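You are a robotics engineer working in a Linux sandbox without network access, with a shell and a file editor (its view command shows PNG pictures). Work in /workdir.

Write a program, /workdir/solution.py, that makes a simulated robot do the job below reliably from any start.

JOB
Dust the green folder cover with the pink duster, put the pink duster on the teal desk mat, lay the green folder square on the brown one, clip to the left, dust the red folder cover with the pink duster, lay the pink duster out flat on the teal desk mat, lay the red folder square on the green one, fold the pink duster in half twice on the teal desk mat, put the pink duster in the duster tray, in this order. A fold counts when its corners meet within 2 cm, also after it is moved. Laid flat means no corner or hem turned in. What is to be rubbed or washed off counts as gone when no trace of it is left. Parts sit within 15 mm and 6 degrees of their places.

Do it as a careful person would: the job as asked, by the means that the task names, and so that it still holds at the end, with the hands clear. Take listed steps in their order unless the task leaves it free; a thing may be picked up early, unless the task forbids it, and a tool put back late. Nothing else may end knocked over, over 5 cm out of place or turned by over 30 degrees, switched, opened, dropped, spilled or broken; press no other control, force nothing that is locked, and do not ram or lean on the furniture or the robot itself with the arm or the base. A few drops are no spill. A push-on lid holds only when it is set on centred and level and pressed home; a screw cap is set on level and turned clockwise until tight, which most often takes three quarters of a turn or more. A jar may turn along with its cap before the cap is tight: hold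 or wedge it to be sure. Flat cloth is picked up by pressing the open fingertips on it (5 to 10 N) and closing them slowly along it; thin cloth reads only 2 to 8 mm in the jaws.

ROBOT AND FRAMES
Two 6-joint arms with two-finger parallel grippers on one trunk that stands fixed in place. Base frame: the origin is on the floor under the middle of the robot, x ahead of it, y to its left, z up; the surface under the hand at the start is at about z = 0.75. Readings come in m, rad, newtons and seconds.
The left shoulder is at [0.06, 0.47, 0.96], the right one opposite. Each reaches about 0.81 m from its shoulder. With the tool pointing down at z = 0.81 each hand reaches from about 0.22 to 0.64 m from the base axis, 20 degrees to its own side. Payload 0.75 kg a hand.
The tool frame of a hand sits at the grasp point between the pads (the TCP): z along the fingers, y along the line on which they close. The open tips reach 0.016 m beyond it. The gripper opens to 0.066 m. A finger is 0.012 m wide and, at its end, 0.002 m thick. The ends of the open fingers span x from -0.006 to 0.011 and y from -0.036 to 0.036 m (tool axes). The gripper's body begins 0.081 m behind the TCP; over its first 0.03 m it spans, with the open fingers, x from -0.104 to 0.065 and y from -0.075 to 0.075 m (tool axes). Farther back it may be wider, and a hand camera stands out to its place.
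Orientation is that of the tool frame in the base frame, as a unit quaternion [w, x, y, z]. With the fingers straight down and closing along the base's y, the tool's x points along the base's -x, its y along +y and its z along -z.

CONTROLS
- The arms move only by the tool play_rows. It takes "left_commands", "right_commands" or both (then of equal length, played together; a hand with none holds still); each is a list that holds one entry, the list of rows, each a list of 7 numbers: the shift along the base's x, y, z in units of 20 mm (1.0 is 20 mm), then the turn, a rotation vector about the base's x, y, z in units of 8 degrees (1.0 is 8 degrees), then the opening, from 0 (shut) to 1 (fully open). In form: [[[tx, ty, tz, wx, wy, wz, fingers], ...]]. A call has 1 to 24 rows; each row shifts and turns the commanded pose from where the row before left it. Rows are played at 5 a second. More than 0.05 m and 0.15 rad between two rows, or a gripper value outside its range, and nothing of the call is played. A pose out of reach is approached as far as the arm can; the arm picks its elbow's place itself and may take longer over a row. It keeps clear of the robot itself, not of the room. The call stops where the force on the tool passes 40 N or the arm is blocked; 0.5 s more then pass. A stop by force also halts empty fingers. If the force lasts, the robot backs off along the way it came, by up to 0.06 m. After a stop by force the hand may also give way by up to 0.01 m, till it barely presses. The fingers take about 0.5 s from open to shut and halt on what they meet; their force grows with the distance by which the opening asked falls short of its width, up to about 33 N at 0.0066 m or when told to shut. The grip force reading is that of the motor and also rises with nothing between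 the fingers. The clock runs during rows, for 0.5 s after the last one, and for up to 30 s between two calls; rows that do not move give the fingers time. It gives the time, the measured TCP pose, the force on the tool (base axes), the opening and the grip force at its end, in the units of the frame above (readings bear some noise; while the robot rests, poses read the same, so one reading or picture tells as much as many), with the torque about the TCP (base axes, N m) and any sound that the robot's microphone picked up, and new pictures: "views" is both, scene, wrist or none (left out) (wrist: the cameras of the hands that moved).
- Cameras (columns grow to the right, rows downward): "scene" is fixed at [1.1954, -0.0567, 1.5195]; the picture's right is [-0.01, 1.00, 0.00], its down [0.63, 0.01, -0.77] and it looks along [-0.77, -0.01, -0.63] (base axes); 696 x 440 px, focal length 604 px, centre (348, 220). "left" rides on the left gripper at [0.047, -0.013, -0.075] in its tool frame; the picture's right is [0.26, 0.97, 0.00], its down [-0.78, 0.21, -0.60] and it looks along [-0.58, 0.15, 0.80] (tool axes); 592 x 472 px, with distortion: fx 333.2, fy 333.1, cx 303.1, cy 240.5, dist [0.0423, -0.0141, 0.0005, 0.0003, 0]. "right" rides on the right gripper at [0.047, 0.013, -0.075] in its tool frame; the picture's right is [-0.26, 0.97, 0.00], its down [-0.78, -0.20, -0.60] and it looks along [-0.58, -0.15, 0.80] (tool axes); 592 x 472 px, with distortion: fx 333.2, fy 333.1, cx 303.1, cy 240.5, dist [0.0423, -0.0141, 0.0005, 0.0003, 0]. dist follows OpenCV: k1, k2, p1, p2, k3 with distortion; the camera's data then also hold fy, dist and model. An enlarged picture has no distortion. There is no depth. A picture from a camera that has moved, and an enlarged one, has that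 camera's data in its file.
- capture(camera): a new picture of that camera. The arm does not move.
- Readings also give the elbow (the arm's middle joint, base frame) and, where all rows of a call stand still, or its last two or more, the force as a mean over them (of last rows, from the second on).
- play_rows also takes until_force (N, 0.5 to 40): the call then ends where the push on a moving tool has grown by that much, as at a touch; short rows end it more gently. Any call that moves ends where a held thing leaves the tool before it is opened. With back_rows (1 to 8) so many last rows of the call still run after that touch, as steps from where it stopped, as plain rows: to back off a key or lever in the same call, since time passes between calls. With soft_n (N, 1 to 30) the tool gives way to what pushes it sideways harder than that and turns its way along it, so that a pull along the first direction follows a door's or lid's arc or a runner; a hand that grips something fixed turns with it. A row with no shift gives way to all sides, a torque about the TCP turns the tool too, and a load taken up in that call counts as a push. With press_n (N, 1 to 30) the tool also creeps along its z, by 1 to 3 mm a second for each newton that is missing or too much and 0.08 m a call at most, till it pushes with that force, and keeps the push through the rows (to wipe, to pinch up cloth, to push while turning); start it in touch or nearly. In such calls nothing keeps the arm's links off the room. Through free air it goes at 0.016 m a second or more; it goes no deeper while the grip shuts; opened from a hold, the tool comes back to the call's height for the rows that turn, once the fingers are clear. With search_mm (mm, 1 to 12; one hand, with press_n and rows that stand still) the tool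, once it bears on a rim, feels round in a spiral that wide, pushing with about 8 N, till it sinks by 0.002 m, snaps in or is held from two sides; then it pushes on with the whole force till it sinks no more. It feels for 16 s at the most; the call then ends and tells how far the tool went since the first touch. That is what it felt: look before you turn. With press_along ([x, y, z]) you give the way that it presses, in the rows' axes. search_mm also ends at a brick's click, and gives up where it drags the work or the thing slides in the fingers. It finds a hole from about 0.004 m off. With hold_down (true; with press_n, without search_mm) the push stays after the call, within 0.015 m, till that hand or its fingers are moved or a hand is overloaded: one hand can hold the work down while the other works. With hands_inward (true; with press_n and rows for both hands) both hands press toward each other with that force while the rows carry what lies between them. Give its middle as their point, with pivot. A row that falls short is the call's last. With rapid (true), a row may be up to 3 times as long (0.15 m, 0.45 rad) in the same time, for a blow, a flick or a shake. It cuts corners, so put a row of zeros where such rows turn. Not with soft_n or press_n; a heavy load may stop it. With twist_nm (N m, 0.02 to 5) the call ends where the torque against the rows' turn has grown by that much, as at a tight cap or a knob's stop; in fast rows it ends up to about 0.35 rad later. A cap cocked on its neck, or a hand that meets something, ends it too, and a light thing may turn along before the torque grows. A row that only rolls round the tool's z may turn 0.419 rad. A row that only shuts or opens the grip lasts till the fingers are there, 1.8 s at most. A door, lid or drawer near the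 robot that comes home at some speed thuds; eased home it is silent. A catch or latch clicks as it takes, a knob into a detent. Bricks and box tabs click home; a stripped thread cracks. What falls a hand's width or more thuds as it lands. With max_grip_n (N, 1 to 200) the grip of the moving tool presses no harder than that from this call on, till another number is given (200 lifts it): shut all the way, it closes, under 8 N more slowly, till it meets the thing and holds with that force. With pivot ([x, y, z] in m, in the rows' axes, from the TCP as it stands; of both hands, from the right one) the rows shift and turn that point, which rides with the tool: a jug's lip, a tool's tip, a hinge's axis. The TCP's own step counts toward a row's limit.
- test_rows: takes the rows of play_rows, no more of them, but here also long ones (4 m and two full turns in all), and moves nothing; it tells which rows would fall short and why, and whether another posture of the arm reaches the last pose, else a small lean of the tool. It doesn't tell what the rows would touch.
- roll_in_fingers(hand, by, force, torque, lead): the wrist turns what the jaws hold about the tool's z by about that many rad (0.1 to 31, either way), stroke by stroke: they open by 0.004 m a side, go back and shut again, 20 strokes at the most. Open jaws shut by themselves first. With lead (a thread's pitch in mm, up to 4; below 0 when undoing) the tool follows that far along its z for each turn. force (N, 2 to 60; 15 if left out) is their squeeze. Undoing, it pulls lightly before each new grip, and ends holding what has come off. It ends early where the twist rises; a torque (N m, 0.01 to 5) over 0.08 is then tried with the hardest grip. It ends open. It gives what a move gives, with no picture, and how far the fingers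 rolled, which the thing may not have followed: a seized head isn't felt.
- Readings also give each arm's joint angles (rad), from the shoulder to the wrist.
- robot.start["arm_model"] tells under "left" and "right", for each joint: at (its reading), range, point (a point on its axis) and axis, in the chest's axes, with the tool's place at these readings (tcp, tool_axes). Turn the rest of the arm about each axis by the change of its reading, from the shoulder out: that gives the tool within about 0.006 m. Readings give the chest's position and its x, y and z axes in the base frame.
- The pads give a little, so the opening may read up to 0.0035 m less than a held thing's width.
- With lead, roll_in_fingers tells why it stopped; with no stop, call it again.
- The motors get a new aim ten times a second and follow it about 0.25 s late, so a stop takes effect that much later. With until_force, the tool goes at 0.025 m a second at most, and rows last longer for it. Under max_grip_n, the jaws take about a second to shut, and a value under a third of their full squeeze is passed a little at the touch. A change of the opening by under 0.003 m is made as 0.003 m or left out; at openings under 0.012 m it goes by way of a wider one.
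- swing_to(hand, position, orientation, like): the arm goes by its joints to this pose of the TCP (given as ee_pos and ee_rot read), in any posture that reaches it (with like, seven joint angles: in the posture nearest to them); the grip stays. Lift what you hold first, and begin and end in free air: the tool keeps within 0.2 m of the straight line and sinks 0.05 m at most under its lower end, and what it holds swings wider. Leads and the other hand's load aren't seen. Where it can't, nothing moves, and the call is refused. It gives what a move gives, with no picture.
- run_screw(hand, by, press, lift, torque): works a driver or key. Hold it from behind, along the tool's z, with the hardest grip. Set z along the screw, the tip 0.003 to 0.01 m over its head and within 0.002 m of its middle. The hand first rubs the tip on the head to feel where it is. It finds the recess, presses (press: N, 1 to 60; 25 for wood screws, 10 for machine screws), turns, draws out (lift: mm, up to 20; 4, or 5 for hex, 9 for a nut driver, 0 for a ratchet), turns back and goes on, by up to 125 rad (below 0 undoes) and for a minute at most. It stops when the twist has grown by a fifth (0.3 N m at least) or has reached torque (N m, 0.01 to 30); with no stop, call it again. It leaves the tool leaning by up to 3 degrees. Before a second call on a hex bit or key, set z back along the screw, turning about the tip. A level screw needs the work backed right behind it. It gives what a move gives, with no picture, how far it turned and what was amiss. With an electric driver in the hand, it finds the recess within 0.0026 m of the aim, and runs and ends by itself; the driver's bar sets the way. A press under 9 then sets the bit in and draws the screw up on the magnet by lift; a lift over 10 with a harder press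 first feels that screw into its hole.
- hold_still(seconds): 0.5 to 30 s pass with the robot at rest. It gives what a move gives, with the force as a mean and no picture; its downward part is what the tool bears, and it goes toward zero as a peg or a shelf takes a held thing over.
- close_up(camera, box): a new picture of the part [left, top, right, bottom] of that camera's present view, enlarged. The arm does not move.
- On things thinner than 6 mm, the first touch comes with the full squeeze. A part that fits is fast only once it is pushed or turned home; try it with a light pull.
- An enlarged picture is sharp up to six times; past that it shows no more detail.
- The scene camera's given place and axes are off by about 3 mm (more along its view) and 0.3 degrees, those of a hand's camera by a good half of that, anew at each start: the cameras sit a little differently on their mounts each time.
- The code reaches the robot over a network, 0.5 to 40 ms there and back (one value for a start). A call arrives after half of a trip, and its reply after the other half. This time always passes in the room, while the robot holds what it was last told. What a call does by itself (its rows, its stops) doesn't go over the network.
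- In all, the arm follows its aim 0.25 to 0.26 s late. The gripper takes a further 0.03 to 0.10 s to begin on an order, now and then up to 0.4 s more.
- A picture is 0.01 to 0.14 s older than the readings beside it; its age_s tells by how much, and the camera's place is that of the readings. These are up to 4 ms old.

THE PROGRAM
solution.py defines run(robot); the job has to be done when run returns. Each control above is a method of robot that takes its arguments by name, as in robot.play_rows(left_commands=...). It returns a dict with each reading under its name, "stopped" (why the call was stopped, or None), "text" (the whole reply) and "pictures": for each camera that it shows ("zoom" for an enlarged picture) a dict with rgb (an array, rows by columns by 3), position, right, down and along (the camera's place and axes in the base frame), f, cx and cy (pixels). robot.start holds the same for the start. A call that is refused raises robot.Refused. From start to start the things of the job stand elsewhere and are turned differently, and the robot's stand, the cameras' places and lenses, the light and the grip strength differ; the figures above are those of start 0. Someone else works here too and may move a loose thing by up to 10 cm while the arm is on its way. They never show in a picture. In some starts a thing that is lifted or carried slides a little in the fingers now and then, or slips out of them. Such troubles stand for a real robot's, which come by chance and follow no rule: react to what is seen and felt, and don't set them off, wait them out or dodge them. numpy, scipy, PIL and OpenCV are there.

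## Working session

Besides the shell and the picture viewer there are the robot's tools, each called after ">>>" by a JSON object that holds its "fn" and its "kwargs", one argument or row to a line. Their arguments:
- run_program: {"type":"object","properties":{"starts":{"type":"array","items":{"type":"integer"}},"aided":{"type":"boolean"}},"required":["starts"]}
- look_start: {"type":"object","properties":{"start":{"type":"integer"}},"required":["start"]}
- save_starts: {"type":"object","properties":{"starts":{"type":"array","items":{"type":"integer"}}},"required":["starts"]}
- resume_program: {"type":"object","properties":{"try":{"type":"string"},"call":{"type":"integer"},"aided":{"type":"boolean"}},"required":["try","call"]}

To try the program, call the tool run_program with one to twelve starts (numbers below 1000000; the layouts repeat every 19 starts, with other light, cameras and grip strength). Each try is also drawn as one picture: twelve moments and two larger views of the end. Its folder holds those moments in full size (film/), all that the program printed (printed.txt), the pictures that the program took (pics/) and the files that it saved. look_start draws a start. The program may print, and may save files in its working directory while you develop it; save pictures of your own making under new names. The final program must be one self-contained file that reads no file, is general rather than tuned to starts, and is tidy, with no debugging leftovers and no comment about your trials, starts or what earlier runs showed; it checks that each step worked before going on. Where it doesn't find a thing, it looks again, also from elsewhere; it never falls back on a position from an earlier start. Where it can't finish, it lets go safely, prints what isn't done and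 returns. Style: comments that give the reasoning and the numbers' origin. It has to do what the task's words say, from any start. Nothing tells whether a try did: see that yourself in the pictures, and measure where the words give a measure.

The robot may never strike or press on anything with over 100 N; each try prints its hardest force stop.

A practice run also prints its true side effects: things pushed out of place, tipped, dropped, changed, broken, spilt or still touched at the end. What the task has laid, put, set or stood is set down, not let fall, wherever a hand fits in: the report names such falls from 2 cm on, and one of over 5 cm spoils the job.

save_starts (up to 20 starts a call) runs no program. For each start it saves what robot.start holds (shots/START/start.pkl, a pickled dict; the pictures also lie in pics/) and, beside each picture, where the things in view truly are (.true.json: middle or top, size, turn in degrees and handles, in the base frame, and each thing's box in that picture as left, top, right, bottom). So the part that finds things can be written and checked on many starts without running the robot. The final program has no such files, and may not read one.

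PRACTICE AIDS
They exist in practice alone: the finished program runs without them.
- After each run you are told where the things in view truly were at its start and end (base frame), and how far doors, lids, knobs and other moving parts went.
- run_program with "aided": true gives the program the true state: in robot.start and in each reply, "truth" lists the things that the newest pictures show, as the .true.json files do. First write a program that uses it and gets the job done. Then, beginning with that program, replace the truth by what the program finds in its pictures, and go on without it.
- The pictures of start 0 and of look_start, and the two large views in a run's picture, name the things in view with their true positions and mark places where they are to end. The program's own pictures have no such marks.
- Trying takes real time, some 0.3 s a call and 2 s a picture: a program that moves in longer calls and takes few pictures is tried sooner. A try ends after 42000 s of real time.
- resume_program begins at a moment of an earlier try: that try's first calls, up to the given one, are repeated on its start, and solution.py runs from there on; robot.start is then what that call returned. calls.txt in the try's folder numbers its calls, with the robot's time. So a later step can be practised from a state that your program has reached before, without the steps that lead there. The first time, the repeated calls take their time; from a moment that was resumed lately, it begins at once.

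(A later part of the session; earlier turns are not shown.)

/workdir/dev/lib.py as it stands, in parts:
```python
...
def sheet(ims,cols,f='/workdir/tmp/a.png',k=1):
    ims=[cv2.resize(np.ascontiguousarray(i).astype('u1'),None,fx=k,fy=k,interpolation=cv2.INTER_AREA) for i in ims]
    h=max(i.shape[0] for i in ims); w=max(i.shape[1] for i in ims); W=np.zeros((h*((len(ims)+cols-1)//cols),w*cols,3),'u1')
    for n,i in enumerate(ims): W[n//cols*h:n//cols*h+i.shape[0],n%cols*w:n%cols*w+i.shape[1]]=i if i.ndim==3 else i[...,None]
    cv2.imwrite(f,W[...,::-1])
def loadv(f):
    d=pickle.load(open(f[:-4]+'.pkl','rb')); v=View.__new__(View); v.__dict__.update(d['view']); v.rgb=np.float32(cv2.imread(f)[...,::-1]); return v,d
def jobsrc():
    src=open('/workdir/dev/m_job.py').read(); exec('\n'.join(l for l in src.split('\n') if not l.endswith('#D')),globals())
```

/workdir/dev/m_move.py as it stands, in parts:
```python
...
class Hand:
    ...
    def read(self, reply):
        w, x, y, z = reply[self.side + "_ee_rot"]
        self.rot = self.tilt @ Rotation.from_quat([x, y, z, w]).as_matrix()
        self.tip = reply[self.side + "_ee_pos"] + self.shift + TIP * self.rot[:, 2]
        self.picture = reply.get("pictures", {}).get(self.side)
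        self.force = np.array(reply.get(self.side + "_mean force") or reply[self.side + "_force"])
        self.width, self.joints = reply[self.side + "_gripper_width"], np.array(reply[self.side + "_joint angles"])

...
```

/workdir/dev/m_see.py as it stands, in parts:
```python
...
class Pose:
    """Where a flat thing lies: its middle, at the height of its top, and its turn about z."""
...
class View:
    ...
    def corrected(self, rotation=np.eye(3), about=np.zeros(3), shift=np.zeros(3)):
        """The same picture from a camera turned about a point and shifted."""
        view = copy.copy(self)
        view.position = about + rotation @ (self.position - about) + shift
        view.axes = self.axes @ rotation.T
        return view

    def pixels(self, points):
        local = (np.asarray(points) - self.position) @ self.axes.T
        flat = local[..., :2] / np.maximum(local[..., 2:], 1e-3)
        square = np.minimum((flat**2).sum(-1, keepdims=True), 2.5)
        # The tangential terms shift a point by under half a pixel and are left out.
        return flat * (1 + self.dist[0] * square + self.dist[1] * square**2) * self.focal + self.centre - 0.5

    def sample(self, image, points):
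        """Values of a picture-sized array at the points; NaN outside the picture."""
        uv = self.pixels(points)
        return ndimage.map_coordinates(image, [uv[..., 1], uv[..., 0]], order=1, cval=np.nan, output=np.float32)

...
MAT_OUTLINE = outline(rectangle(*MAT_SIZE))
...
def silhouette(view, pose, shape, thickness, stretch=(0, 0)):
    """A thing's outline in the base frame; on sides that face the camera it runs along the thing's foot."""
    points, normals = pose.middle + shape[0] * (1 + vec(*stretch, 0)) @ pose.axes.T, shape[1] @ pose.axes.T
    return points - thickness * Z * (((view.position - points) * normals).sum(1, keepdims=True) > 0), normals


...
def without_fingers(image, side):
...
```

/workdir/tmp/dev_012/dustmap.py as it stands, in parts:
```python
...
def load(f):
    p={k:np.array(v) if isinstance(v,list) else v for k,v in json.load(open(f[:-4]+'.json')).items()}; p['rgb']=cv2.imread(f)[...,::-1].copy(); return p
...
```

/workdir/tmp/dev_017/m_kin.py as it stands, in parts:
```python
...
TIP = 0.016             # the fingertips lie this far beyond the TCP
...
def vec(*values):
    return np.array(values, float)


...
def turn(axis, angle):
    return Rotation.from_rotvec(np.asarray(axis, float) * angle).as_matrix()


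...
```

```bash
cd /workdir; cat dev/m_dbg.py dev/x5.py dev/xf.py dev/lib.py dev/foldsum.py; cat tmp/f2.py tmp/f3.py tmp/s.py; ls runs | tail -30
```

```text
import time, pickle, sys, traceback
from collections import namedtuple
Goal=namedtuple('Goal','hand tip')
np.set_printoptions(precision=4,suppress=True,linewidth=200)
LOG=[]; G={}
def note(*a):
    with open('trace.txt','a') as f: print(*[str(x).replace(', ',' ') for x in a],file=f)
def mm(v): return np.round(np.asarray(v)*1000).astype(int).tolist()
def aided(): return 'truth' in G['job'].desk.robot.start
def trace(h,l,options):
    s=h.side
    f=sys._getframe(2)
    while f.f_code.co_name in('to','by','play','steer','travel','go','rub_along'): f=f.f_back
    extra=(l['stopped'] or '')[:90]+' '.join(x.replace('approached as far as the arm can','')[:140] for x in l['text'].split('\n') if 'reach' in x or 'sound' in x or 'heard' in x)
    q=l[s+'_joint angles']
    note(f"{sys._getframe(1).f_code.co_name=='settle' and 'SWING ' or ''}{f.f_code.co_name[:10]}:{f.f_lineno} t={l['time_s']:.1f} {s[0]} {mm(h.tip)} e={mm(h.tip-h.aim)} ln={np.degrees(np.arccos(np.clip(-h.rot[2,2],-1,1))):.0f} F={np.round(h.force).astype(int).tolist()} w={h.width*1000:.1f} g={l[s+'_grasp_force']:.0f} {'q4=%.1f'%q[4] if abs(q[4])>1.7 else ''} {extra}")
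def keep(tag,view,things):
    """saves a view with the truth, for offline tests"""
    n=G['n']=G.get('n',0)+1; v=copy.copy(view); name=f'v{n:03d}_{tag.split()[0]}_{view.hand or "scene"}'
    cv2.imwrite(name+'.png',np.clip(view.rgb[...,::-1],0,255).astype('u1')); v.rgb=None
    pickle.dump(dict(view=v.__dict__,truth=things,mat=G['job'].desk.mat and G['job'].desk.mat.__dict__,hands={h.side:(h.tip,h.rot,h.width) for h in G['job'].hands}),open(name+'.pkl','wb'))
def truth_now(tag,at=None,half=.22):
    j=G['job']; at=at or j.desk.mat; save=tag.split()[0] in('laid','carried','lowered','strip','dragged','fold2','wall','end','slid','raised','square')
    if not(aided() or save): return {}
    r=j.desk.robot.close_up(camera='scene',box=j.desk.whole.box([at.at(u,v,w) for u in(-half,half) for v in(-half,half) for w in(0,.06)]))
    G['things']=T={t['name']:t for t in r.get('truth',[]) if 'centre' in t}
    if save: keep(tag,View(r['pictures']['zoom'],j.desk.gain),T)
    if 'own_corners' in T.get('pink duster',{}): G['o']=np.array(T['pink duster']['own_corners'])
    if 'teal desk mat' in T and j.desk.mat is not None and at is j.desk.mat and 'bias' not in G: G['bias']=(j.desk.mat.middle-T['teal desk mat']['centre'])*[1,1,0]; note('# bias',mm(G['bias']))
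    return T
def show_cloth(tag,T):
    if 'own_corners' in T.get('pink duster',{}):
        o=G['o']; t=T['pink duster']; g=max(np.linalg.norm((a-b)[:2]) for a in o for b in o)
        note('##',tag,mm(o),t['lies_open'],t['top_z'],f'gap={g*1000:.0f}' if g<.1 else '')
def log(tag,bites=(),at=None,wrist=False,cloth=False):
    j=G['job']
    for b in bites: note('# off',tag,b.hand.side,mm(b.hand.tip-b.tip),'w',round(b.hand.width*1000,1))
    if tag in('down','low','lifted','shut') and len(bites)>1: return
    T=truth_now(tag,at)
    for h in ([b.hand for b in bites] or [h for h in j.hands if h.holding] if wrist is True else wrist or []): keep(tag,h.view(),T)
    if at is None or cloth: show_cloth(tag,T)
    if at is not None and T:
        note('##',tag,*[f"{n[:5] if 'folder' in n else 'tray'}{mm(t['centre'])}{t['yaw']+90:.0f}/{t['tilt']}" for n,t in T.items() if 'yaw' in t and (n.endswith('folder') or 'duster tray' in n) and np.linalg.norm(np.array(t['centre'])[:2]-at.middle[:2])<.15])
def note_corners(tag,corners,which,fresh=True):
    if fresh:
        T=truth_now(tag); show_cloth(tag.split()[0],T)
        if tag in('wrist','bottom'):
            for h in G['job'].hands: keep(tag,h.view(),T)
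    if 'o' in G: note('# err',tag,*[None if c is None else mm((c-G['o'][k]-G.get('bias',0))[:2]) for c,k in zip(corners,which)])
    else: note('# at',tag,*[None if c is None else mm(c[:2]) for c in corners])
def note_find(desk,how,colour,pose,share):
    note('## find',how,colour,mm(pose.middle),round(np.degrees(pose.yaw),1),round(share,2))
def inspect(j,hand,corner,across,seen):
    T=truth_now('inspect',Pose(*corner,0)); show_cloth('inspect',T); ahead=np.cross(across,Z); T['packet']=corner,across
    keep('inspectA',hand.view(),T); note('# seen',None if seen is None else mm([(seen-corner)@ahead,(seen-corner)@across]),'across',across[:2].round(3),'corner',mm(corner[:2]-G.get('bias',np.zeros(3))[:2]))
def note_dust(dusty,before,after):
    note('# dust total med',round(np.nanmedian(dusty-after),3),'hidden',np.isnan(dusty-after).sum(),'low',[(i//6,i%6,int((dusty-after)[i]*1000)) for i in np.flatnonzero(dusty-after<.05).tolist()][:14],
         'changed',[(i//6,i%6,int((before-after)[i]*1000)) for i in np.flatnonzero(before-after>.012).tolist()][:14])
def choose(steps,duster,folders): return steps
KEYS={(444,249):0,(444,271):1,(463,272):2,(436,216):3,(386,151):4,(399,188):5,(411,171):6,(458,252):7,(439,227):8,(451,164):9,(385,102):10,(504,257):11,(481,257):12,(499,256):13,(402,167):14,(439,226):15,(424,273):16,(491,262):17,(459,271):18}
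def layout(robot):
    g=[t for t in robot.start['truth'] if t['name']=='green folder' and 'centre' in t][0]['centre']
    return min(KEYS.items(),key=lambda e:np.hypot(e[0][0]-g[0]*1000,e[0][1]-g[1]*1000))[1]

def choose(steps,duster,folders):
    k=layout(duster.desk.robot)
    n={1:0,2:1,3:2,4:3,5:4,7:5,9:6,10:7,12:8,13:9,15:10,16:11}.get(k,k)
    globals().update(PAT=[(.005,.005),(0,-.001),(-.005,-.007)][n%3],AIM2=[(-.006,-.005),(-.011,-.013)][n//3%2])
    note('# variant',k,PAT,AIM2)
    steps={a:b for a,b in steps.items() if not a.startswith('dust') and a not in('put the duster on the mat','lay the duster out flat')}
    def cal():
        hover(duster.corner_bites(duster.desk.duster_outline()[0],BITE,9)); [duster.calibrate(h) for h in duster.hands]; park(*duster.hands)
    S=list(steps.items()); steps=dict(S[:2]+[('cal',cal)]+S[2:])
    def soft(f):
        def g():
            for _ in range(2):
                try: return f()
                except Failed as e: note(traceback.format_exc()); print('soft',e); let_go_safely(duster,folders)
        return g
    for a in steps:
        if 'folder' in a: steps[a]=soft(steps[a])
    return steps

def choose(steps,duster,folders):
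    def soft(f):
        def g():
            try: f()
            except Failed as e: print('  soft',e); let_go_safely(duster,folders)
        return g
    def sq():
        d=duster.desk; g=d.find('green',GREEN_TOP); keepf,keepp=d.find,d.protrusion; st=Pose(.48,-.425,.778,0); folders.stack_top=st
        L=[(st.at(0,.13),Y,.015),(st.at(0,-.15),-Y,.03),(st.at(-.2,0),-X,.02),(st.at(.2,0),X,.02)]
        d.find=lambda c,h,n=None:n; d.protrusion=lambda c,p:L.pop() if L else keepp(c,p)
        try: folders.square('green','brown')
        finally: d.find,d.protrusion=keepf,keepp
    def one(h):
        duster.take_near_corners(); duster.hold_aside(); h.width=0; h.holding=False; raise Slipped('x')
    steps=dict(steps,a=lambda:one(duster.left),b=lambda:one(duster.right),c=lambda:(setattr(duster.desk.robot,'minw',.005),duster.second_fold([duster.desk.mat.at(-.13,.145),duster.desk.mat.at(-.13,-.145)]),setattr(duster.desk.robot,'minw',.01)),e=sq,
      d=lambda:(setattr(duster,'packet',(duster.desk.mat.at(-.13,-.145),Y)),duster.into_tray(folders.tray)))
    steps.pop("put the duster in the tray")
    return {k:soft(f) for k,f in steps.items()}
import pickle,json,glob,sys
for part in ('m_kin','m_move','m_see'): exec(open(f'/workdir/dev/{part}.py').read())
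np.set_printoptions(precision=1,suppress=True,linewidth=200)
def loadpic(f):
    p=json.load(open(f[:-4]+'.json')); p['rgb']=cv2.imread(f)[...,::-1].copy(); return p
def start_truth(s):
    seen={}
    for c in ['scene','left','right']:
        for t in json.load(open(f'/workdir/shots/{s}/pics/000_{c}.true.json'))['things']:
            if 'centre' in t: seen[t['name']]=t
    return seen
def tpose(t): return Pose(*t['centre'][:2],t['foot_top_z'][1],np.radians(t['yaw']+90))
def err(p,t): return np.r_[(p.middle-t.middle)[:2]*1000,np.degrees(p.yaw-t.yaw)]
def draw(im,view,pose,shape,col=(255,255,0)):
    for u,v in view.pixels(pose.middle+shape[0]@pose.axes.T): cv2.circle(im,(int(round(u)),int(round(v))),1,col,-1)
def sheet(ims,cols,f='/workdir/tmp/a.png',k=1):
    ims=[cv2.resize(np.ascontiguousarray(i).astype('u1'),None,fx=k,fy=k,interpolation=cv2.INTER_AREA) for i in ims]
    h=max(i.shape[0] for i in ims); w=max(i.shape[1] for i in ims); W=np.zeros((h*((len(ims)+cols-1)//cols),w*cols,3),'u1')
    for n,i in enumerate(ims): W[n//cols*h:n//cols*h+i.shape[0],n%cols*w:n%cols*w+i.shape[1]]=i if i.ndim==3 else i[...,None]
    cv2.imwrite(f,W[...,::-1])
def loadv(f):
    d=pickle.load(open(f[:-4]+'.pkl','rb')); v=View.__new__(View); v.__dict__.update(d['view']); v.rgb=np.float32(cv2.imread(f)[...,::-1]); return v,d
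def jobsrc():
    src=open('/workdir/dev/m_job.py').read(); exec('\n'.join(l for l in src.split('\n') if not l.endswith('#D')),globals())
import re,glob,sys,numpy as np
# corners relative to bottom-right (c2) in the strip's axes (ahead, across) for each stage
for f in sorted(glob.glob(f'runs/{sys.argv[1]}_*/trace.txt')):
    t=open(f).read(); L=t.split('### fold the duster twice')
    if len(L)<2: continue
    v=re.search(r'# variant (.*)',t); a=re.findall(r'across \[\s*(\S+)\s+(\S+)\s*\] corner \[(.*)\]',t)
    R=np.eye(2); ref=None
    if a: c=np.array(a[0][:2],float); R=np.array([[c[1],-c[0]],c]); ref=np.array(a[0][2].split(),float)
    print(f[14:18],v and v[1],'yaw',round(np.degrees(np.arctan2(R[0,1],R[0,0]))))
    for l in '\n'.join(L[1:]).split('\n'):
        m=re.match(r'## (\w+) (\[\[.*\]\])',l)
        if m and m[1] in sys.argv[2].split(','):
            o=np.array([[int(x) for x in r.split()] for r in re.findall(r'\[([-\d ]+)\]',m[2])])
            g=max(np.linalg.norm((a-b)[:2]) for a in o for b in o); Q=np.eye(2) if m[1] in('end','in','wall') else R
            r=lambda d:'%3d %3d'%tuple(np.round(Q@d[:2]))
            if g>100: print(f"  {m[1]:8} L top-bot {r(o[0]-o[3])} R top-bot {r(o[1]-o[2])}")
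            else: print(f"  {m[1]:8} c1 {r(o[1]-o[2])} c0 {r(o[0]-o[2])} c3 {r(o[3]-o[2])} gap {g:2.0f} z",*(o[[1,0,3],2]-o[2,2]),'' if ref is None or Q is not R else ' c2 '+r(o[2,:2]-ref))
        elif len(sys.argv)>3 and re.match(sys.argv[3],l) or 'Failed:' in l or 'Blocked:' in l: print('    ',l[:44])
import re,glob,sys,numpy as np
def arr(s): return np.array([[int(x) for x in r.split()] for r in re.findall(r'\[([-\d ]+)\]',s)],float)
for f in sorted(glob.glob(f'runs/{sys.argv[1]}_*/trace.txt')):
    t=open(f).read(); a=re.findall(r'across \[\s*(\S+)\s+(\S+)\s*\] corner \[(.*)\]',t)
    if not a: continue
    c=np.array(a[0][:2],float); R=np.array([[c[1],-c[0],0],[*c,0],[0,0,1]]); bias=arr(re.search(r'# bias (.*)',t)[1])[0]
    s=t[t.rindex('## fold1'):]; out=[]; cal=[]
    for l in s.split('\n'):
        m=re.match(r'\w+:\d+ t=\S+ r (\[.*?\]) e=(\[.*?\]) ln=(\d+) F=(\[.*?\]) w=(\S+)',l)
        if m: tip=arr(m[1])[0]-bias; ln=m[3]; w=m[5]
        if l.startswith('# cal'): cal.append(l[12:].replace(' ',',').replace(',,',',').replace('[,','['))
        m=re.match(r'## (down|shut|lifted|over2|placed|inspect) (\[\[.*\]\])',l)
        if m:
            o=arr(m[2]); r=lambda d:'%4d%4d%4d'%tuple(np.round(R@d))
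            if m[1]=='inspect': out.append(f"rel   c0{r(o[0]-ptip)} c3{r(o[3]-ptip)} c2{r(o[2]-ptip)}"); break
            ptip=tip
            if m[1] in sys.argv[2]: out.append(f"{m[1]:5.5} c0{r(o[0]-tip)} c3{r(o[3]-tip)} z{tip[2]:.0f}"+(f" ln{ln} w{w}" if m[1]=='lifted' else ''))
    print(f[14:18],' | '.join(out)); 
    if len(sys.argv)>3: print('      ',*cal[:3])
import re,glob,sys,numpy as np
def arr(s): return np.array([[int(x) for x in r.split()] for r in re.findall(r'\[([-\d ]+)\]',s)],float)
for f in sorted(glob.glob(f'runs/{sys.argv[1]}_*/trace.txt')):
    t=open(f).read(); a=re.findall(r'across \[\s*(\S+)\s+(\S+)\s*\] corner \[(.*)\]',t)
    if not a or '## end [[' not in t: continue
    c=np.array(a[0][:2],float); R=np.array([[c[1],-c[0]],[*c]]); out=[]
    for l in t[t.rindex('### put the duster in the tray'):].split('\n'):
        m=re.match(r'\w+:\d+ t=\S+ l (\[.*?\]) e=(\[.*?\]) ln=(\d+) F=(\[.*?\]) w=(\S+)',l)
        if m: ln=m[3]; w=m[5]
        m=re.match(r'## (down|shut|lifted|wall|in|end) (\[\[.*\]\])',l)
        if m:
            o=arr(m[2]); Q=R if m[1] in('down','shut','lifted') else np.eye(2); y=[round(float((Q@(o[k]-o[2])[:2])[int(sys.argv[2])])) for k in(1,0,3)]
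            out.append(f"{m[1][:4]}"+'%4d%4d%4d'%tuple(y)+(f" ln{ln} w{w}" if m[1]=='lifted' else ''))
    print(f[14:18],' | '.join(out))
exec(open('/workdir/dev/lib.py').read())
# usage: s.py cols scale file...
fs=sum([sorted(glob.glob(a)) for a in sys.argv[3:]],[]); print([f.split('/')[1][-4:]+f.split('/')[-1][:12] for f in fs])
sheet([cv2.imread(f)[...,::-1] for f in fs],int(sys.argv[1]),k=float(sys.argv[2]))
016_start1906
016_start1909
016_start1910
016_start1911
016_start1913
016_start1915
017_start2015
017_start2016
017_start2017
017_start2021
017_start2022
017_start2024
017_start2025
017_start2026
017_start2027
017_start2028
017_start2030
017_start2031
018_start2016
018_start2021
018_start2026
018_start2030
018_start3003
018_start3005
018_start3006
018_start3007
018_start3011
018_start3012
018_start3015
018_start3017
```

```bash
cd /workdir; python tmp/s.py 4 0.6 'runs/018_*/v*_over2_right.png'; python dev/foldsum.py 018 inspect,end | head -60
```

```text
['2016v029_over2_r', '2021v031_over2_r', '2026v029_over2_r', '2030v035_over2_r', '3003v032_over2_r', '3005v028_over2_r', '3006v033_over2_r', '3007v035_over2_r', '3011v032_over2_r', '3012v028_over2_r', '3015v032_over2_r', '3017v032_over2_r']
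2016 2 (0 -0.001) (-0.006 -0.005) yaw 20
  inspect  c1  -2  -5 c0 -14  -1 c3 -15  10 gap 19 z 5 11 18  c2   1  -1
  inspect  c1   3  -4 c0 -11   1 c3 -14  12 gap 23 z 4 8 14  c2   0  -2
  end      c1   2  -7 c0 -11  -2 c3 -10   8 gap 19 z 4 10 16 
2021 7 (-0.005 -0.007) (-0.011 -0.013) yaw 18
  inspect  c1  -2 -12 c0 -16  -5 c3 -13  -4 gap 17 z 4 6 17  c2   2   5
  inspect  c1   2 -10 c0 -12  -2 c3 -10   0 gap 16 z 3 3 13  c2   5   6
  end      c1   6 -14 c0 -11  -7 c3  -8  -7 gap 18 z 3 4 14 
2026 12 (-0.005 -0.007) (-0.006 -0.005) yaw 15
  inspect  c1  -4  -5 c0  -6  -3 c3  -3   4 gap  9 z 5 13 19  c2   1  -3
  inspect  c1   1  -5 c0  -1  -1 c3  -2   6 gap 11 z 5 14 20  c2   3  -1
  end      c1   1  -6 c0   4  -4 c3   7   4 gap 12 z 5 13 19 
2030 16 (-0.005 -0.007) (-0.011 -0.013) yaw 19
  inspect  c1  -6  -4 c0 -13 -22 c3  -6 -15 gap 25 z 5 5 18  c2   3   0
  inspect  c1  -5  -3 c0 -10 -18 c3  -6  -9 gap 20 z 4 3 18  c2  10   3
  end      c1  -3  -8 c0 -10 -22 c3  -8  -7 gap 24 z 3 3 18 
3003 1 (0.005 0.005) (-0.006 -0.005) yaw 17
  inspect  c1  -3 -10 c0 -23  10 c3 -18  11 gap 28 z 4 3 14  c2  -5   3
  inspect  c1  -2 -11 c0 -24   8 c3 -20  10 gap 29 z 4 3 13  c2  30   4
  end      c1   2 -14 c0 -16  10 c3 -10   8 gap 30 z 1 2 15 
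3005 3 (-0.005 -0.007) (-0.006 -0.005) yaw 12
     <run_path>.Blocked: stopped in row 2 (right 
  inspect  c1   1   1 c0  -3   6 c3   0  17 gap 17 z 5 13 18  c2   0 -12
  inspect  c1   1  -4 c0  -1  -1 c3  -3  12 gap 17 z 11 20 27  c2   5   1
  end      c1   4  -2 c0   2  13 c3   6  28 gap 30 z 6 15 19 
3006 4 (0.005 0.005) (-0.011 -0.013) yaw 3
  inspect  c1  -4  -2 c0 -22   0 c3 -22  12 gap 25 z 5 6 19  c2   1  -4
  inspect  c1  -1   0 c0 -17   4 c3 -20  17 gap 26 z 6 5 19  c2   1  -4
  end      c1   1  -8 c0 -15  -4 c3 -16   7 gap 23 z 4 7 20 
3007 5 (0 -0.001) (-0.011 -0.013) yaw 11
  inspect  c1   0  -1 c0 -17   9 c3 -12  16 gap 21 z 6 8 16  c2   1 -10
  inspect  c1  -2  -1 c0 -16   9 c3 -14  16 gap 21 z 6 10 17  c2   5  -9
  end      c1   5  -6 c0  -9   6 c3  -7  19 gap 28 z 1 5 12 
3011 9 (0.005 0.005) (-0.006 -0.005) yaw 3
  inspect  c1   0  -6 c0  -8  -8 c3  -3  -2 gap 11 z 4 13 21  c2  -3   2
  inspect  c1   1  -6 c0  -6  -3 c3  -4   3 gap 10 z 4 14 20  c2  -3   2
  end      c1   4  -8 c0  -6   0 c3  -2   4 gap 13 z 2 11 18 
3012 10 (0 -0.001) (-0.006 -0.005) yaw 3
  inspect  c1  -1  -9 c0 -17  -1 c3 -15   1 gap 18 z 4 8 17  c2   1  -3
  inspect  c1   4  -4 c0 -13   4 c3 -13   5 gap 19 z 3 6 13  c2   3  -4
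  end      c1   5 -19 c0 -10  -6 c3  -8  -5 gap 20 z -2 6 13 
3015 13 (0.005 0.005) (-0.011 -0.013) yaw 19
  inspect  c1   1   3 c0 -11 -10 c3  -9   3 gap 17 z 5 7 22  c2  -1  -7
  inspect  c1   5  -1 c0  -8 -13 c3  -9   2 gap 18 z 5 6 21  c2   0  -4
     <run_path>.Failed: the folded duster is not 
     <run_path>.Failed: the folded duster is not 
     <run_path>.Failed: the folded duster is not 
     <run_path>.Failed: the folded duster is not 
3017 15 (0 -0.001) (-0.011 -0.013) yaw 13
  inspect  c1  -3  -3 c0  -6 -15 c3  -6  -5 gap 16 z 5 11 18  c2   0  -8
  inspect  c1   2  -1 c0  -6  -7 c3  -4   4 gap 11 z 6 12 18  c2   1  -7
  end      c1   4  -6 c0   1 -13 c3   3   1 gap 14 z 4 12 18 
```

View /workdir/tmp/a.png

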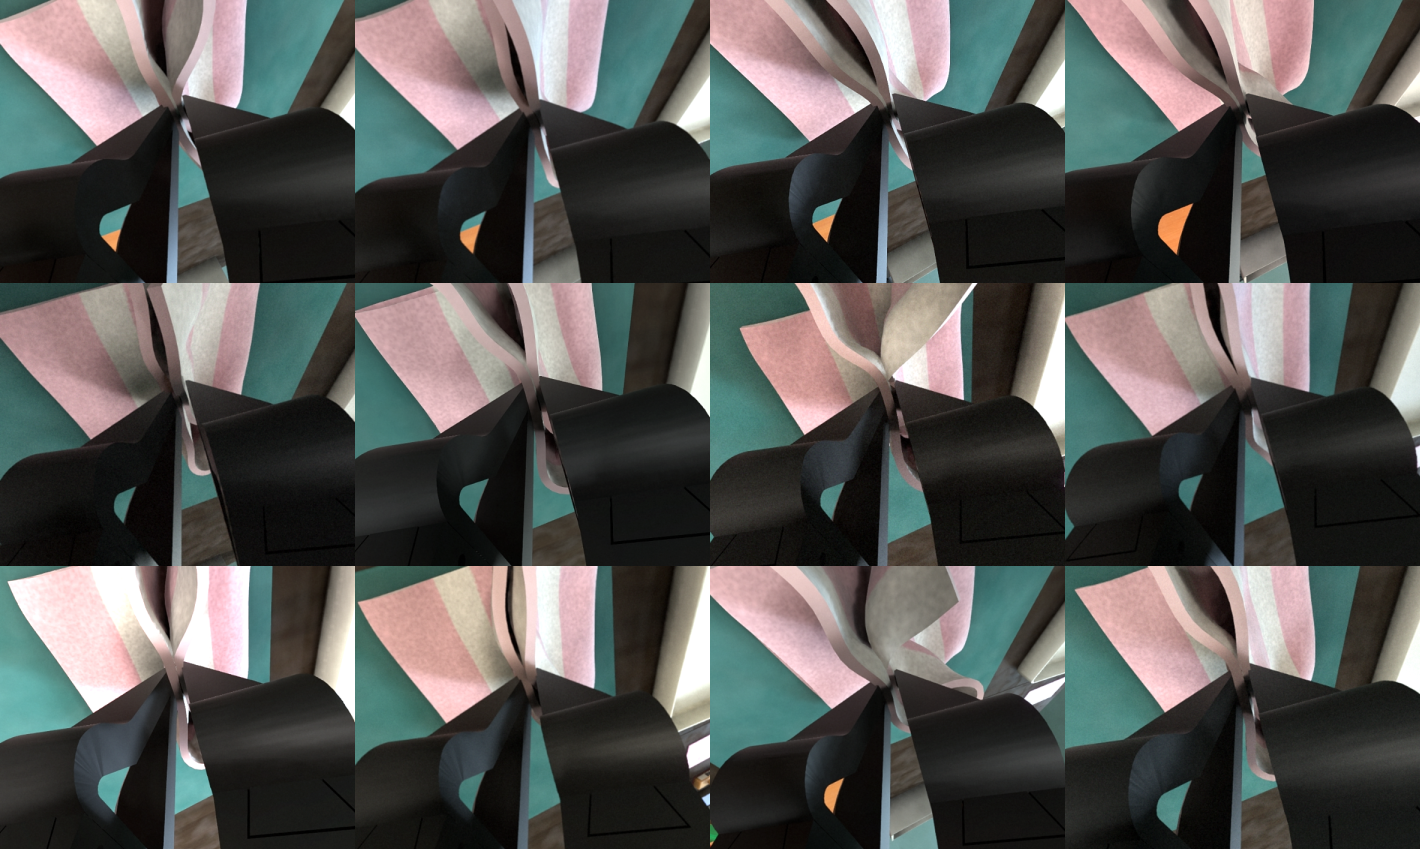

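```bash
cd /workdir; python tmp/f2.py 018 down,lifted,placed; python tmp/f3.py 018 1; python tmp/f3.py 018 0; awk '/## fold1/,/## inspect/' runs/018_start3011/trace.txt | cut -c1-150
```

```text
2016 down  c0 -66   0   4 c3 -64  14  -3 z763 | lifte c0 -59  21   3 c3 -51  32  -6 z784 ln19 w4.2 | place c0 -70 -14   9 c3 -66  -7  10 z778 | rel   c0 -72 -19 -10 c3 -72  -8  -3 c2 -57 -18 -21
2021 down  c0 -65   1   0 c3 -61  15  -7 z765 | lifte c0 -57  18  13 c3 -49  28  14 z780 ln23 w4.2 | place c0 -67  -2   9 c3 -58  -3  16 z777 | rel   c0 -69  -6 -14 c3 -66  -5  -3 c2 -53  -1 -20
2026 down  c0 -70   3   1 c3 -67  14  -7 z765 | lifte c0 -65  17   4 c3 -58  24   4 z787 ln23 w4.4 | place c0 -63 -20   3 c3 -58 -13   6 z778 | rel   c0 -65 -23  -8 c3 -62 -16  -2 c2 -59 -20 -21
2030 down  c0 -72   8   0 c3 -63  15  -7 z764 | lifte c0 -64  16  15 c3 -51  26   9 z781 ln22 w4.2 | place c0 -61 -26   9 c3 -50 -19  12 z779 | rel   c0 -63 -30 -17 c3 -56 -23  -4 c2 -50  -8 -22
3003 down  c0 -69  -1   4 c3 -62  13  -4 z762 | lifte c0 -59  13  18 c3 -50  17  19 z780 ln22 w4.3 | place c0 -81  -6   9 c3 -67  -8  14 z779 | rel   c0 -88  -5 -19 c3 -83  -5  -8 c2 -65 -15 -22
3005 down  c0 -69   6   3 c3 -63  17  -7 z765 | lifte c0 -54  33   2 c3 -50  36  -3 z785 ln17 w4.6 | place c0 -60 -21   1 c3 -55 -10   4 z777 | rel   c0 -61 -23  -6 c3 -58 -11  -1 c2 -58 -29 -19
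3006 down  c0 -67   7   2 c3 -61  17  -6 z763 | lifte c0 -54  22   8 c3 -42  40  -1 z789 ln17 w4.7 | place c0 -73 -14   2 c3 -63   2  25 z779 | rel   c0 -74 -16 -16 c3 -74  -4  -3 c2 -52 -16 -22
3007 down  c0 -72   0   1 c3 -66  13  -5 z764 | lifte c0 -56  18  10 c3 -51  30   6 z786 ln17 w4.6 | place c0 -66  -6   1 c3 -59   0  14 z776 | rel   c0 -68  -7  -9 c3 -63  -1  -1 c2 -51 -17 -17
3011 down  c0 -72  -2   0 c3 -68  15  -7 z766 | lifte c0 -60  29   0 c3 -49  38   1 z784 ln17 w4.3 | place c0 -73 -15  11 c3 -65  -9  16 z779 | rel   c0 -76 -20  -9 c3 -71 -15  -1 c2 -68 -13 -22
3012 down  c0 -67   2  -1 c3 -67  12  -8 z765 | lifte c0 -60  23  11 c3 -48  37   0 z787 ln17 w4.2 | place c0 -73 -13  14 c3 -65 -13  24 z779 | rel   c0 -77 -19 -14 c3 -75 -18  -5 c2 -60 -18 -22
3015 down  c0 -69  10   0 c3 -63  18  -7 z765 | lifte c0 -60  15  10 c3 -40  29 -15 z779 ln29 w4.9 | place c0 -66 -27  -4 c3 -37  -2  27 z778 | rel   c0 -67 -29 -14 c3 -65 -16   1 c2 -56 -19 -21
3017 down  c0 -66   4   0 c3 -68  12  -5 z766 | lifte c0 -62  21   8 c3 -56  25  14 z784 ln17 w4.4 | place c0 -64 -24   9 c3 -56 -15  10 z778 | rel   c0 -64 -29 -10 c3 -64 -19  -3 c2 -57 -14 -21
2016 down  -4   1  12 | shut  -8  -2   9 | lift  -7  -1   9 ln18 w9.9 | wall  -7   0  10 | in  -7  -1   9 | end  -7  -2   8
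2021 down -10  -2   0 | shut -13  -5  -2 | lift -13  -5  -5 ln19 w8.8 | wall -13  -4  -5 | in -15  -7 -11 | end -14  -7  -7
2026 down  -5  -1   6 | shut  -8  -2   6 | lift  -8  -3   5 ln16 w8.7 | wall  -7  -2   5 | in  -7  -4   2 | end  -6  -4   4
2030 down  -3 -18  -9 | shut  -9 -20 -14 | lift  -8 -20 -13 ln19 w16.0 | wall  -9 -23 -13 | in  -8 -22  -8 | end  -8 -22  -7
3003 down -11   8  10 | shut -14   8   9 | lift -14   6   6 ln15 w9.3 | wall -13  13  10 | in -15  10   6 | end -14  10   8
3005 down  -3   0  13 | shut  -1   8  22 | lift  -1   7  21 ln14 w10.1 | wall  -1  12  26 | in  -2  13  28 | end  -2  13  28
3006 down   0   4  17 | shut  -1   5  20 | lift  -1   5  15 ln16 w8.9 | wall  -3   2  12 | in  -8  -4   4 | end  -8  -4   7
3007 down  -1   9  17 | shut  -3   8  17 | lift  -5   7  14 ln15 w9.1 | wall  -6   7  13 | in  -7   7  13 | end  -6   6  19
3011 down  -6  -2   3 | shut  -7  -4   3 | lift  -8  -4   1 ln19 w11.3 | wall  -7  -3   1 | in  -7   1   3 | end  -8   0   4
3012 down  -4   4   5 | shut -11  -1   0 | lift -12  -2  -1 ln33 w10.4 | wall -12  -1   0 | in -20  -5  -6 | end -19  -6  -5
3017 down  -1  -7   4 | shut  -6 -11   2 | lift  -5 -11   2 ln16 w8.8 | wall  -6 -13   0 | in  -6 -13   0 | end  -6 -13   1
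2016 down   3 -11 -14 | shut   1 -13 -14 | lift   2 -13 -14 ln18 w9.9 | wall   1 -13 -14 | in   2 -12  -9 | end   2 -11 -10
2021 down   2 -12 -10 | shut   0 -15 -12 | lift   0 -15 -12 ln19 w8.8 | wall   1 -16 -12 | in   5 -12  -8 | end   6 -11  -8
2026 down   1  -1  -2 | shut  -1  -3  -3 | lift  -1  -3  -2 ln16 w8.7 | wall  -1   0   1 | in   0   4   7 | end   1   4   7
2030 down  -5 -10  -6 | shut  -4 -10  -7 | lift  -4 -10  -6 ln19 w16.0 | wall  -4 -12  -7 | in  -3 -12  -8 | end  -3 -10  -8
3003 down  -2 -24 -20 | shut   2 -22 -17 | lift   2 -21 -16 ln15 w9.3 | wall   0 -21 -16 | in   2 -16 -10 | end   2 -16 -10
3005 down   1  -2  -2 | shut   2  -3  -2 | lift   2  -3  -2 ln14 w10.1 | wall   1  -1   2 | in   4   3   6 | end   4   2   6
3006 down  -1 -17 -20 | shut  -1 -18 -20 | lift  -2 -18 -19 ln16 w8.9 | wall  -2 -19 -21 | in   1 -15 -17 | end   1 -15 -16
3007 down  -2 -16 -14 | shut  -3 -17 -15 | lift  -2 -16 -14 ln15 w9.1 | wall   0 -14 -12 | in   5  -9  -6 | end   5  -9  -7
3011 down   1  -7  -4 | shut   1  -7  -4 | lift   1  -7  -4 ln19 w11.3 | wall   0  -7  -4 | in   3  -7  -3 | end   4  -6  -2
3012 down   4 -13 -13 | shut   4 -13 -13 | lift   5 -13 -13 ln33 w10.4 | wall   4 -14 -14 | in   5 -11  -9 | end   5 -10  -8
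3017 down   2  -6  -4 | shut   0  -7  -6 | lift   0  -7  -5 ln16 w8.8 | wall   2  -3  -2 | in   3   1   3 | end   4   1   3
## fold1 [[296 -42 766] [310 -329 764] [313 -321 761] [299 -25 759]] 0.52 0.771 
park:662 t=278.1 l [164 220 1028] e=[4 0 8] ln=1 F=[2 -5 2] w=66.1 g=0  
park:662 t=278.1 r [160 -221 1018] e=[0 -1 -2] ln=1 F=[-1 -6 -5] w=65.7 g=0  
## strip [[296 -42 766] [310 -329 764] [313 -321 761] [299 -25 759]] 0.52 0.771 
# err strip [-2 -3] [-5 -11]
second_fol:1167 t=281.7 r [323 -30 870] e=[1 4 -1] ln=15 F=[1 2 2] w=65.7 g=0  
# cal right 95 [0 1 -2] [ 1.5 -0.3 -1.1]
# hem 1.3 0.95
## look2 [[296 -42 766] [310 -329 764] [313 -321 761] [299 -25 759]] 0.52 0.771 
pinch:852 t=283.0 r [358 -32 806] e=[-4 1 -4] ln=16 F=[-10 -15 0] w=42.3 g=0  
# off low right [-4 1 46] w 42.3
## low [[296 -42 766] [310 -329 764] [313 -321 761] [299 -25 759]] 0.52 0.771 
pinch:854 t=284.0 r [363 -35 784] e=[-2 -1 -4] ln=16 F=[-9 -15 3] w=42.3 g=0  
pinch:855 t=285.1 r [366 -30 766] e=[2 1 -1] ln=15 F=[1 0 3] w=42.3 g=0  
# off down right [4 3 5] w 42.3
## down [[296 -42 766] [310 -329 764] [313 -321 761] [299 -25 759]] 0.52 0.771 
pinch:860 t=287.9 r [362 -50 759] e=[-4 19 -8] ln=13 F=[6 16 9] w=5.9 g=13  
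# off shut right [0 -17 -1] w 5.9
## shut [[299 -40 774] [311 -328 765] [313 -321 761] [307 -28 772]] 0.49 0.781 
pinch:865 t=289.3 r [357 -66 784] e=[-5 -4 -21] ln=17 F=[0 0 -5] w=4.3 g=21  
# off lifted right [-5 -33 23] w 4.3
## lifted [[298 -47 784] [311 -328 765] [313 -321 761] [308 -37 785]] 0.47 0.8 
second_fol:1184 t=291.1 r [360 44 872] e=[3 -6 -19] ln=9 F=[-4 -8 -4] w=4.3 g=22  
## dragged [[291 37 881] [300 -207 764] [300 -201 760] [300 49 879]] 0.44 0.884 
# err dragged [3 0] [6 5]
second_fol:1197 t=293.4 r [358 -131 842] e=[-2 1 -12] ln=22 F=[7 6 -3] w=4.3 g=22  
# cal right 16 [0 -1 -1] [-1.5  0.1  0.1]
## over2 [[288 -147 850] [300 -205 764] [300 -199 760] [299 -132 857]] 0.28 0.857 gap=73
second_fol:1200 t=294.4 r [360 -151 814] e=[-2 3 0] ln=23 F=[1 1 4] w=4.3 g=22  
second_fol:1201 t=295.5 r [366 -175 790] e=[1 4 0] ln=22 F=[2 2 3] w=4.3 g=22  
second_fol:1202 t=296.5 r [365 -176 779] e=[3 4 1] ln=22 F=[1 2 4] w=4.3 g=22  
# off placed right [2 0 1] w 4.3
## placed [[295 -201 790] [300 -205 764] [300 -199 760] [303 -195 795]] 0.26 0.801 gap=10
let_go:873 t=298.6 r [359 -203 866] e=[-5 1 -12] ln=21 F=[0 0 -5] w=48.1 g=0  
look_at_pa:1213 t=300.1 r [260 -178 866] e=[0 -2 -4] ln=1 F=[-3 -5 0] w=65.7 g=0  
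# cal right 102 [0 2 0] [-0.4 -0.1  0.9]
## inspect [[292 -207 770] [300 -205 761] [300 -199 757] [297 -201 778]] 0.27 0.791 gap=11
```

```bash
cd /workdir; cat > tmp/i1.py <<'E'
exec(open('/workdir/dev/lib.py').read())
ims=[]
for d in sorted(glob.glob('runs/018_*')):
    f=sorted(glob.glob(d+'/v*_inspectA_right.png'))[0]
    v,D=loadv(f); o=np.array(D['truth']['pink duster']['own_corners']); c=v.pixels(o).mean(0).astype(int)
    im=cv2.copyMakeBorder(v.rgb,150,150,150,150,0)[c[1]+150-70:c[1]+150+130,c[0]+150-70:c[0]+150+160]
    ims.append(cv2.resize(im,None,fx=1.6,fy=1.6,interpolation=cv2.INTER_CUBIC).clip(0,255))
sheet(ims,4)
E
python tmp/i1.py
```

```text
(no output)
```

View /workdir/tmp/a.png

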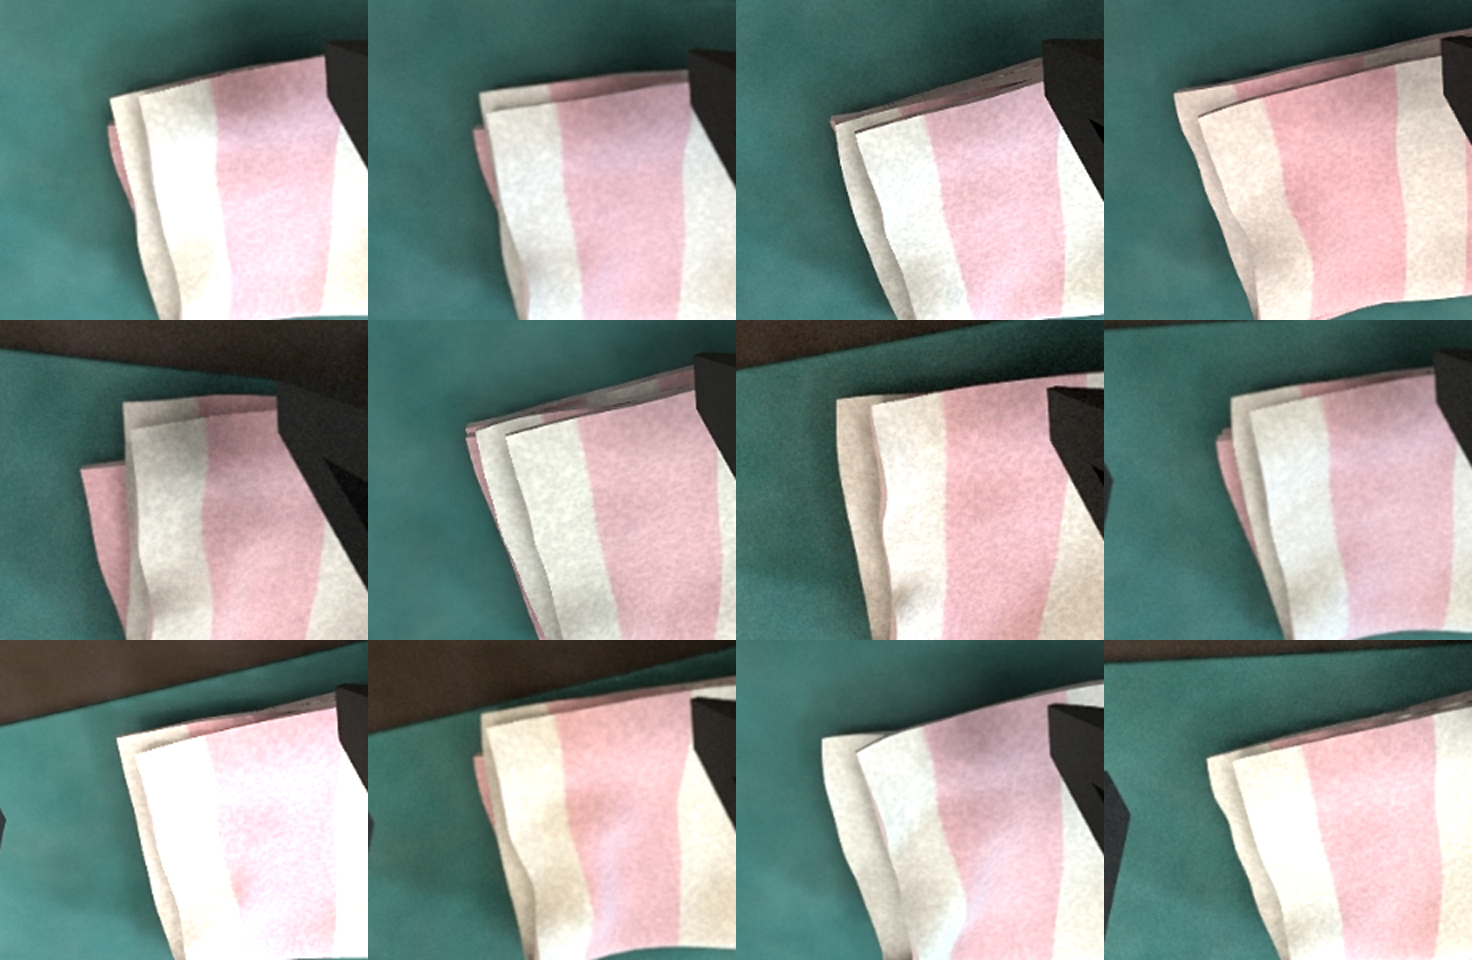

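```bash
cd /workdir; grep -n -B4 -A3 'left the tool' runs/018_start3005/trace.txt | cut -c1-220 | head -30; grep -B3 -A1 'stopped' runs/018_start3007/trace.txt | grep -v '^ \|Trace' | cut -c1-170 | head -24; grep -B6 -A1 'stopped' runs/018_start2021/trace.txt | grep -v '^ \|Trace'| cut -c1-170 | head -12; python - <<'E'
import json,numpy as np
for s in range(19):
    T={}
    for c in ['scene','left','right']:
        for t in json.load(open(f'shots/{s}/pics/000_{c}.true.json'))['things']:
            if 'centre' in t: T[t['name']]=t
    g=np.array(T['green folder']['centre'])
    print(s,[(n[:14],np.round((np.array(t['centre'])-g)[:2],2).tolist()) for n,t in T.items() if 0.1<t['centre'][1]-g[1]<0.45 and abs(t['centre'][0]-g[0])<.3 and t['centre'][2]>.74])
E
```

```text
170-pinch:855 t=180.8 l [312 -18 761] e=[-2 4 -2] ln=9 F=[-2 3 2] w=32.5 g=0  
171-pinch:855 t=180.8 r [318 -271 760] e=[2 0 13] ln=9 F=[3 1 3] w=31.9 g=0  
172-# off down left [2 0 3] w 32.5
173-# off down right [0 0 3] w 31.9
174:pinch:860 t=183.2 l [312 -20 758] e=[0 0 0] ln=9 F=[-3 5 8] w=15.8 g=3  stopped in row 6 (left hand): the held thing left the tool; the commanded pose is now the 
175:pinch:860 t=183.2 r [315 -272 758] e=[0 0 0] ln=9 F=[-1 0 9] w=14.9 g=2  stopped in row 6 (left hand): the held thing left the tool; the commanded pose is now the 
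176-pinch:860 t=184.2 l [316 -24 766] e=[0 0 0] ln=11 F=[2 -4 1] w=2.5 g=23  stopped in row 2 (right hand): the force on the tool passed its limit at 50 N (the reading
177-pinch:860 t=184.2 r [315 -271 758] e=[0 0 0] ln=11 F=[-5 -2 7] w=8.0 g=20  stopped in row 2 (right hand): the force on the tool passed its limit at 50 N (the reading
178-Traceback (most recent call last):
push:1319 t=96.8 r [302 -409 838] e=[-3 1 11] ln=2 F=[0 0 3] w=0.0 g=26  
push:1320 t=97.9 r [307 -410 802] e=[-2 0 10] ln=0 F=[1 -1 5] w=0.0 g=26  
push:1321 t=99.0 r [307 -409 793] e=[-1 1 17] ln=0 F=[-8 -2 38] w=0.0 g=26  
push:1324 t=99.6 r [309 -409 794] e=[0 0 0] ln=1 F=[0 -1 2] w=0.0 g=0  stopped in row 1 (right hand): the force on the tool passed its limit at 43 N (the reading
--
<run_path>.Blocked: stopped in row 1 (right hand): the force on the tool passed its limit at 43 N (the readings are from after the stop); the commanded pose is now the me

--
# protrudes 0 [-0.  1.  0.]
push:1319 t=143.1 r [306 -468 830] e=[4 0 3] ln=0 F=[1 2 2] w=66.0 g=0  
push:1320 t=144.2 r [303 -468 804] e=[4 -1 2] ln=0 F=[1 0 3] w=66.0 g=0  
push:1321 t=145.9 r [302 -469 795] e=[0 0 0] ln=0 F=[-1 1 7] w=65.8 g=0  stopped in row 3 (right hand): the force on the tool passed its limit at 40 N (the reading
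--
<run_path>.Blocked: stopped in row 3 (right hand): the force on the tool passed its limit at 40 N (the readings are from after the stop); the commanded pose is now the me

--
# protrudes 3 [-0. -1. -0.]
push:1319 t=260.7 r [283 -404 845] e=[-1 1 4] ln=1 F=[0 1 3] w=0.0 g=26  
push:1320 t=261.8 r [286 -407 818] e=[1 -1 4] ln=0 F=[0 -1 3] w=0.0 g=26  
push:1321 t=263.3 r [286 -407 808] e=[0 0 0] ln=0 F=[-1 -1 4] w=0.2 g=1  stopped in row 3 (right hand): the force on the tool passed its limit at 40 N (the reading
--
<run_path>.Blocked: stopped in row 3 (right hand): the force on the tool passed its limit at 40 N (the readings are from after the stop); the commanded pose is now the me

--
pick:1397 t=70.8 r [464 116 805] e=[-3 -6 -2] ln=55 F=[-9 -11 4] w=59.8 g=0  
pick:1398 t=71.8 r [465 132 793] e=[-3 -7 -4] ln=56 F=[-11 -11 4] w=59.8 g=0  
## tab green[470 218 806]5/0 red f[459 279 792]0/0 tray[459 264 767]0/0
pick:1405 t=75.4 r [467 146 863] e=[1 -7 -27] ln=69 F=[7 7 -6] w=14.0 g=28  
## raised green[470 229 839]6/17 red f[459 279 792]0/0 tray[459 264 767]0/0
pick:1411 t=76.6 r [462 137 894] e=[-5 -1 -51] ln=67 F=[19 21 -17] w=13.6 g=27  
carry_over:1415 t=77.5 r [465 125 883] e=[0 0 0] ln=67 F=[-10 -13 2] w=13.6 g=27  stopped in row 2 (right hand): the force on the tool passed its limit at 40 N (the readi
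--
<run_path>.Blocked: stopped in row 2 (right hand): the force on the tool passed its limit at 40 N (the readings are from after the stop); the commanded pose is now the me

0 []
1 []
2 []
3 []
4 []
5 []
6 []
7 []
8 []
9 []
10 []
11 []
12 []
13 []
14 []
15 []
16 []
17 []
18 []
```

```bash
cd /workdir; cat > tmp/r1.py <<'E'
exec(open('/workdir/dev/lib.py').read()); jobsrc()
for d in sorted(glob.glob('runs/018_*'))[:12:2]:
    v,D=loadv(sorted(glob.glob(d+'/v*_over2_right.png'))[0]); mat=Pose(*D['mat']['middle'],D['mat']['yaw'])
    tip,rot,w=D['hands']['right']; c=np.array(D['truth']['pink duster']['own_corners'])[1]
    out=[]
    for off in [(0,0,0),(-.04,0,.04),(-.06,-.04,.04),(-.03,-.06,.06),(0,-.06,.06),(-.06,-.08,.08)]:
        u=v.corrected(shift=vec(*off)); about=tip+off-TIP*rot[:,2]
        P,N=silhouette(u,mat,MAT_OUTLINE,.004); ok=np.isfinite(u.sample(without_fingers(np.ones(v.rgb.shape[:2],'f4'),'right'),P))
        P,N=P[ok],N[ok]; uv=u.pixels(P); al=u.pixels(P+.001*np.cross(Z,N))-uv; ac=al[:,::-1]*(1,-1); ac/=np.linalg.norm(ac,axis=1,keepdims=True)
        J=np.array([((u.corrected(turn(e[3:],1),about,e[:3]).pixels(P)-uv)*ac).sum(1)/1e-4 for e in np.eye(6)*1e-4]).T
        C=np.linalg.inv(J.T@J/16+np.diag(1/np.repeat((.004,.06),3)**2)); out.append(f"{ok.sum():3d}:"+str(np.degrees(np.sqrt(np.diag(C))[3:]).round(1)))
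    print(d[-4:],*out)
E
python tmp/r1.py
```

```text
2016  49:[0.5 0.5 0.8]  57:[0.5 0.5 0.6] 109:[0.4 0.3 0.2]  71:[0.5 0.4 0.5]  64:[0.5 0.6 0.7] 121:[0.4 0.3 0.2]
2026  49:[0.5 0.5 0.8]  56:[0.5 0.5 0.6]  92:[0.4 0.3 0.3]  64:[0.5 0.5 0.8]  61:[0.5 0.6 0.8]  83:[0.4 0.4 0.5]
3003  50:[0.5 0.5 0.7]  58:[0.5 0.5 0.6] 106:[0.4 0.3 0.2]  66:[0.5 0.4 0.7]  62:[0.5 0.6 0.8] 121:[0.4 0.3 0.2]
3006  54:[0.5 0.7 0.6]  87:[0.5 0.5 0.3]  96:[0.4 0.4 0.2]  72:[0.5 0.5 0.4]  50:[0.6 0.6 0.7] 102:[0.4 0.3 0.2]
3011  51:[0.5 0.6 0.6]  89:[0.5 0.5 0.3]  96:[0.4 0.4 0.2]  74:[0.4 0.5 0.4]  51:[0.6 0.7 0.8] 102:[0.4 0.3 0.2]
3015  42:[0.6 0.8 1.4]  49:[0.5 0.5 0.8]  56:[0.5 0.5 0.9]  58:[0.5 0.6 0.9]  53:[0.5 0.7 0.9]  68:[0.5 0.5 0.7]
```

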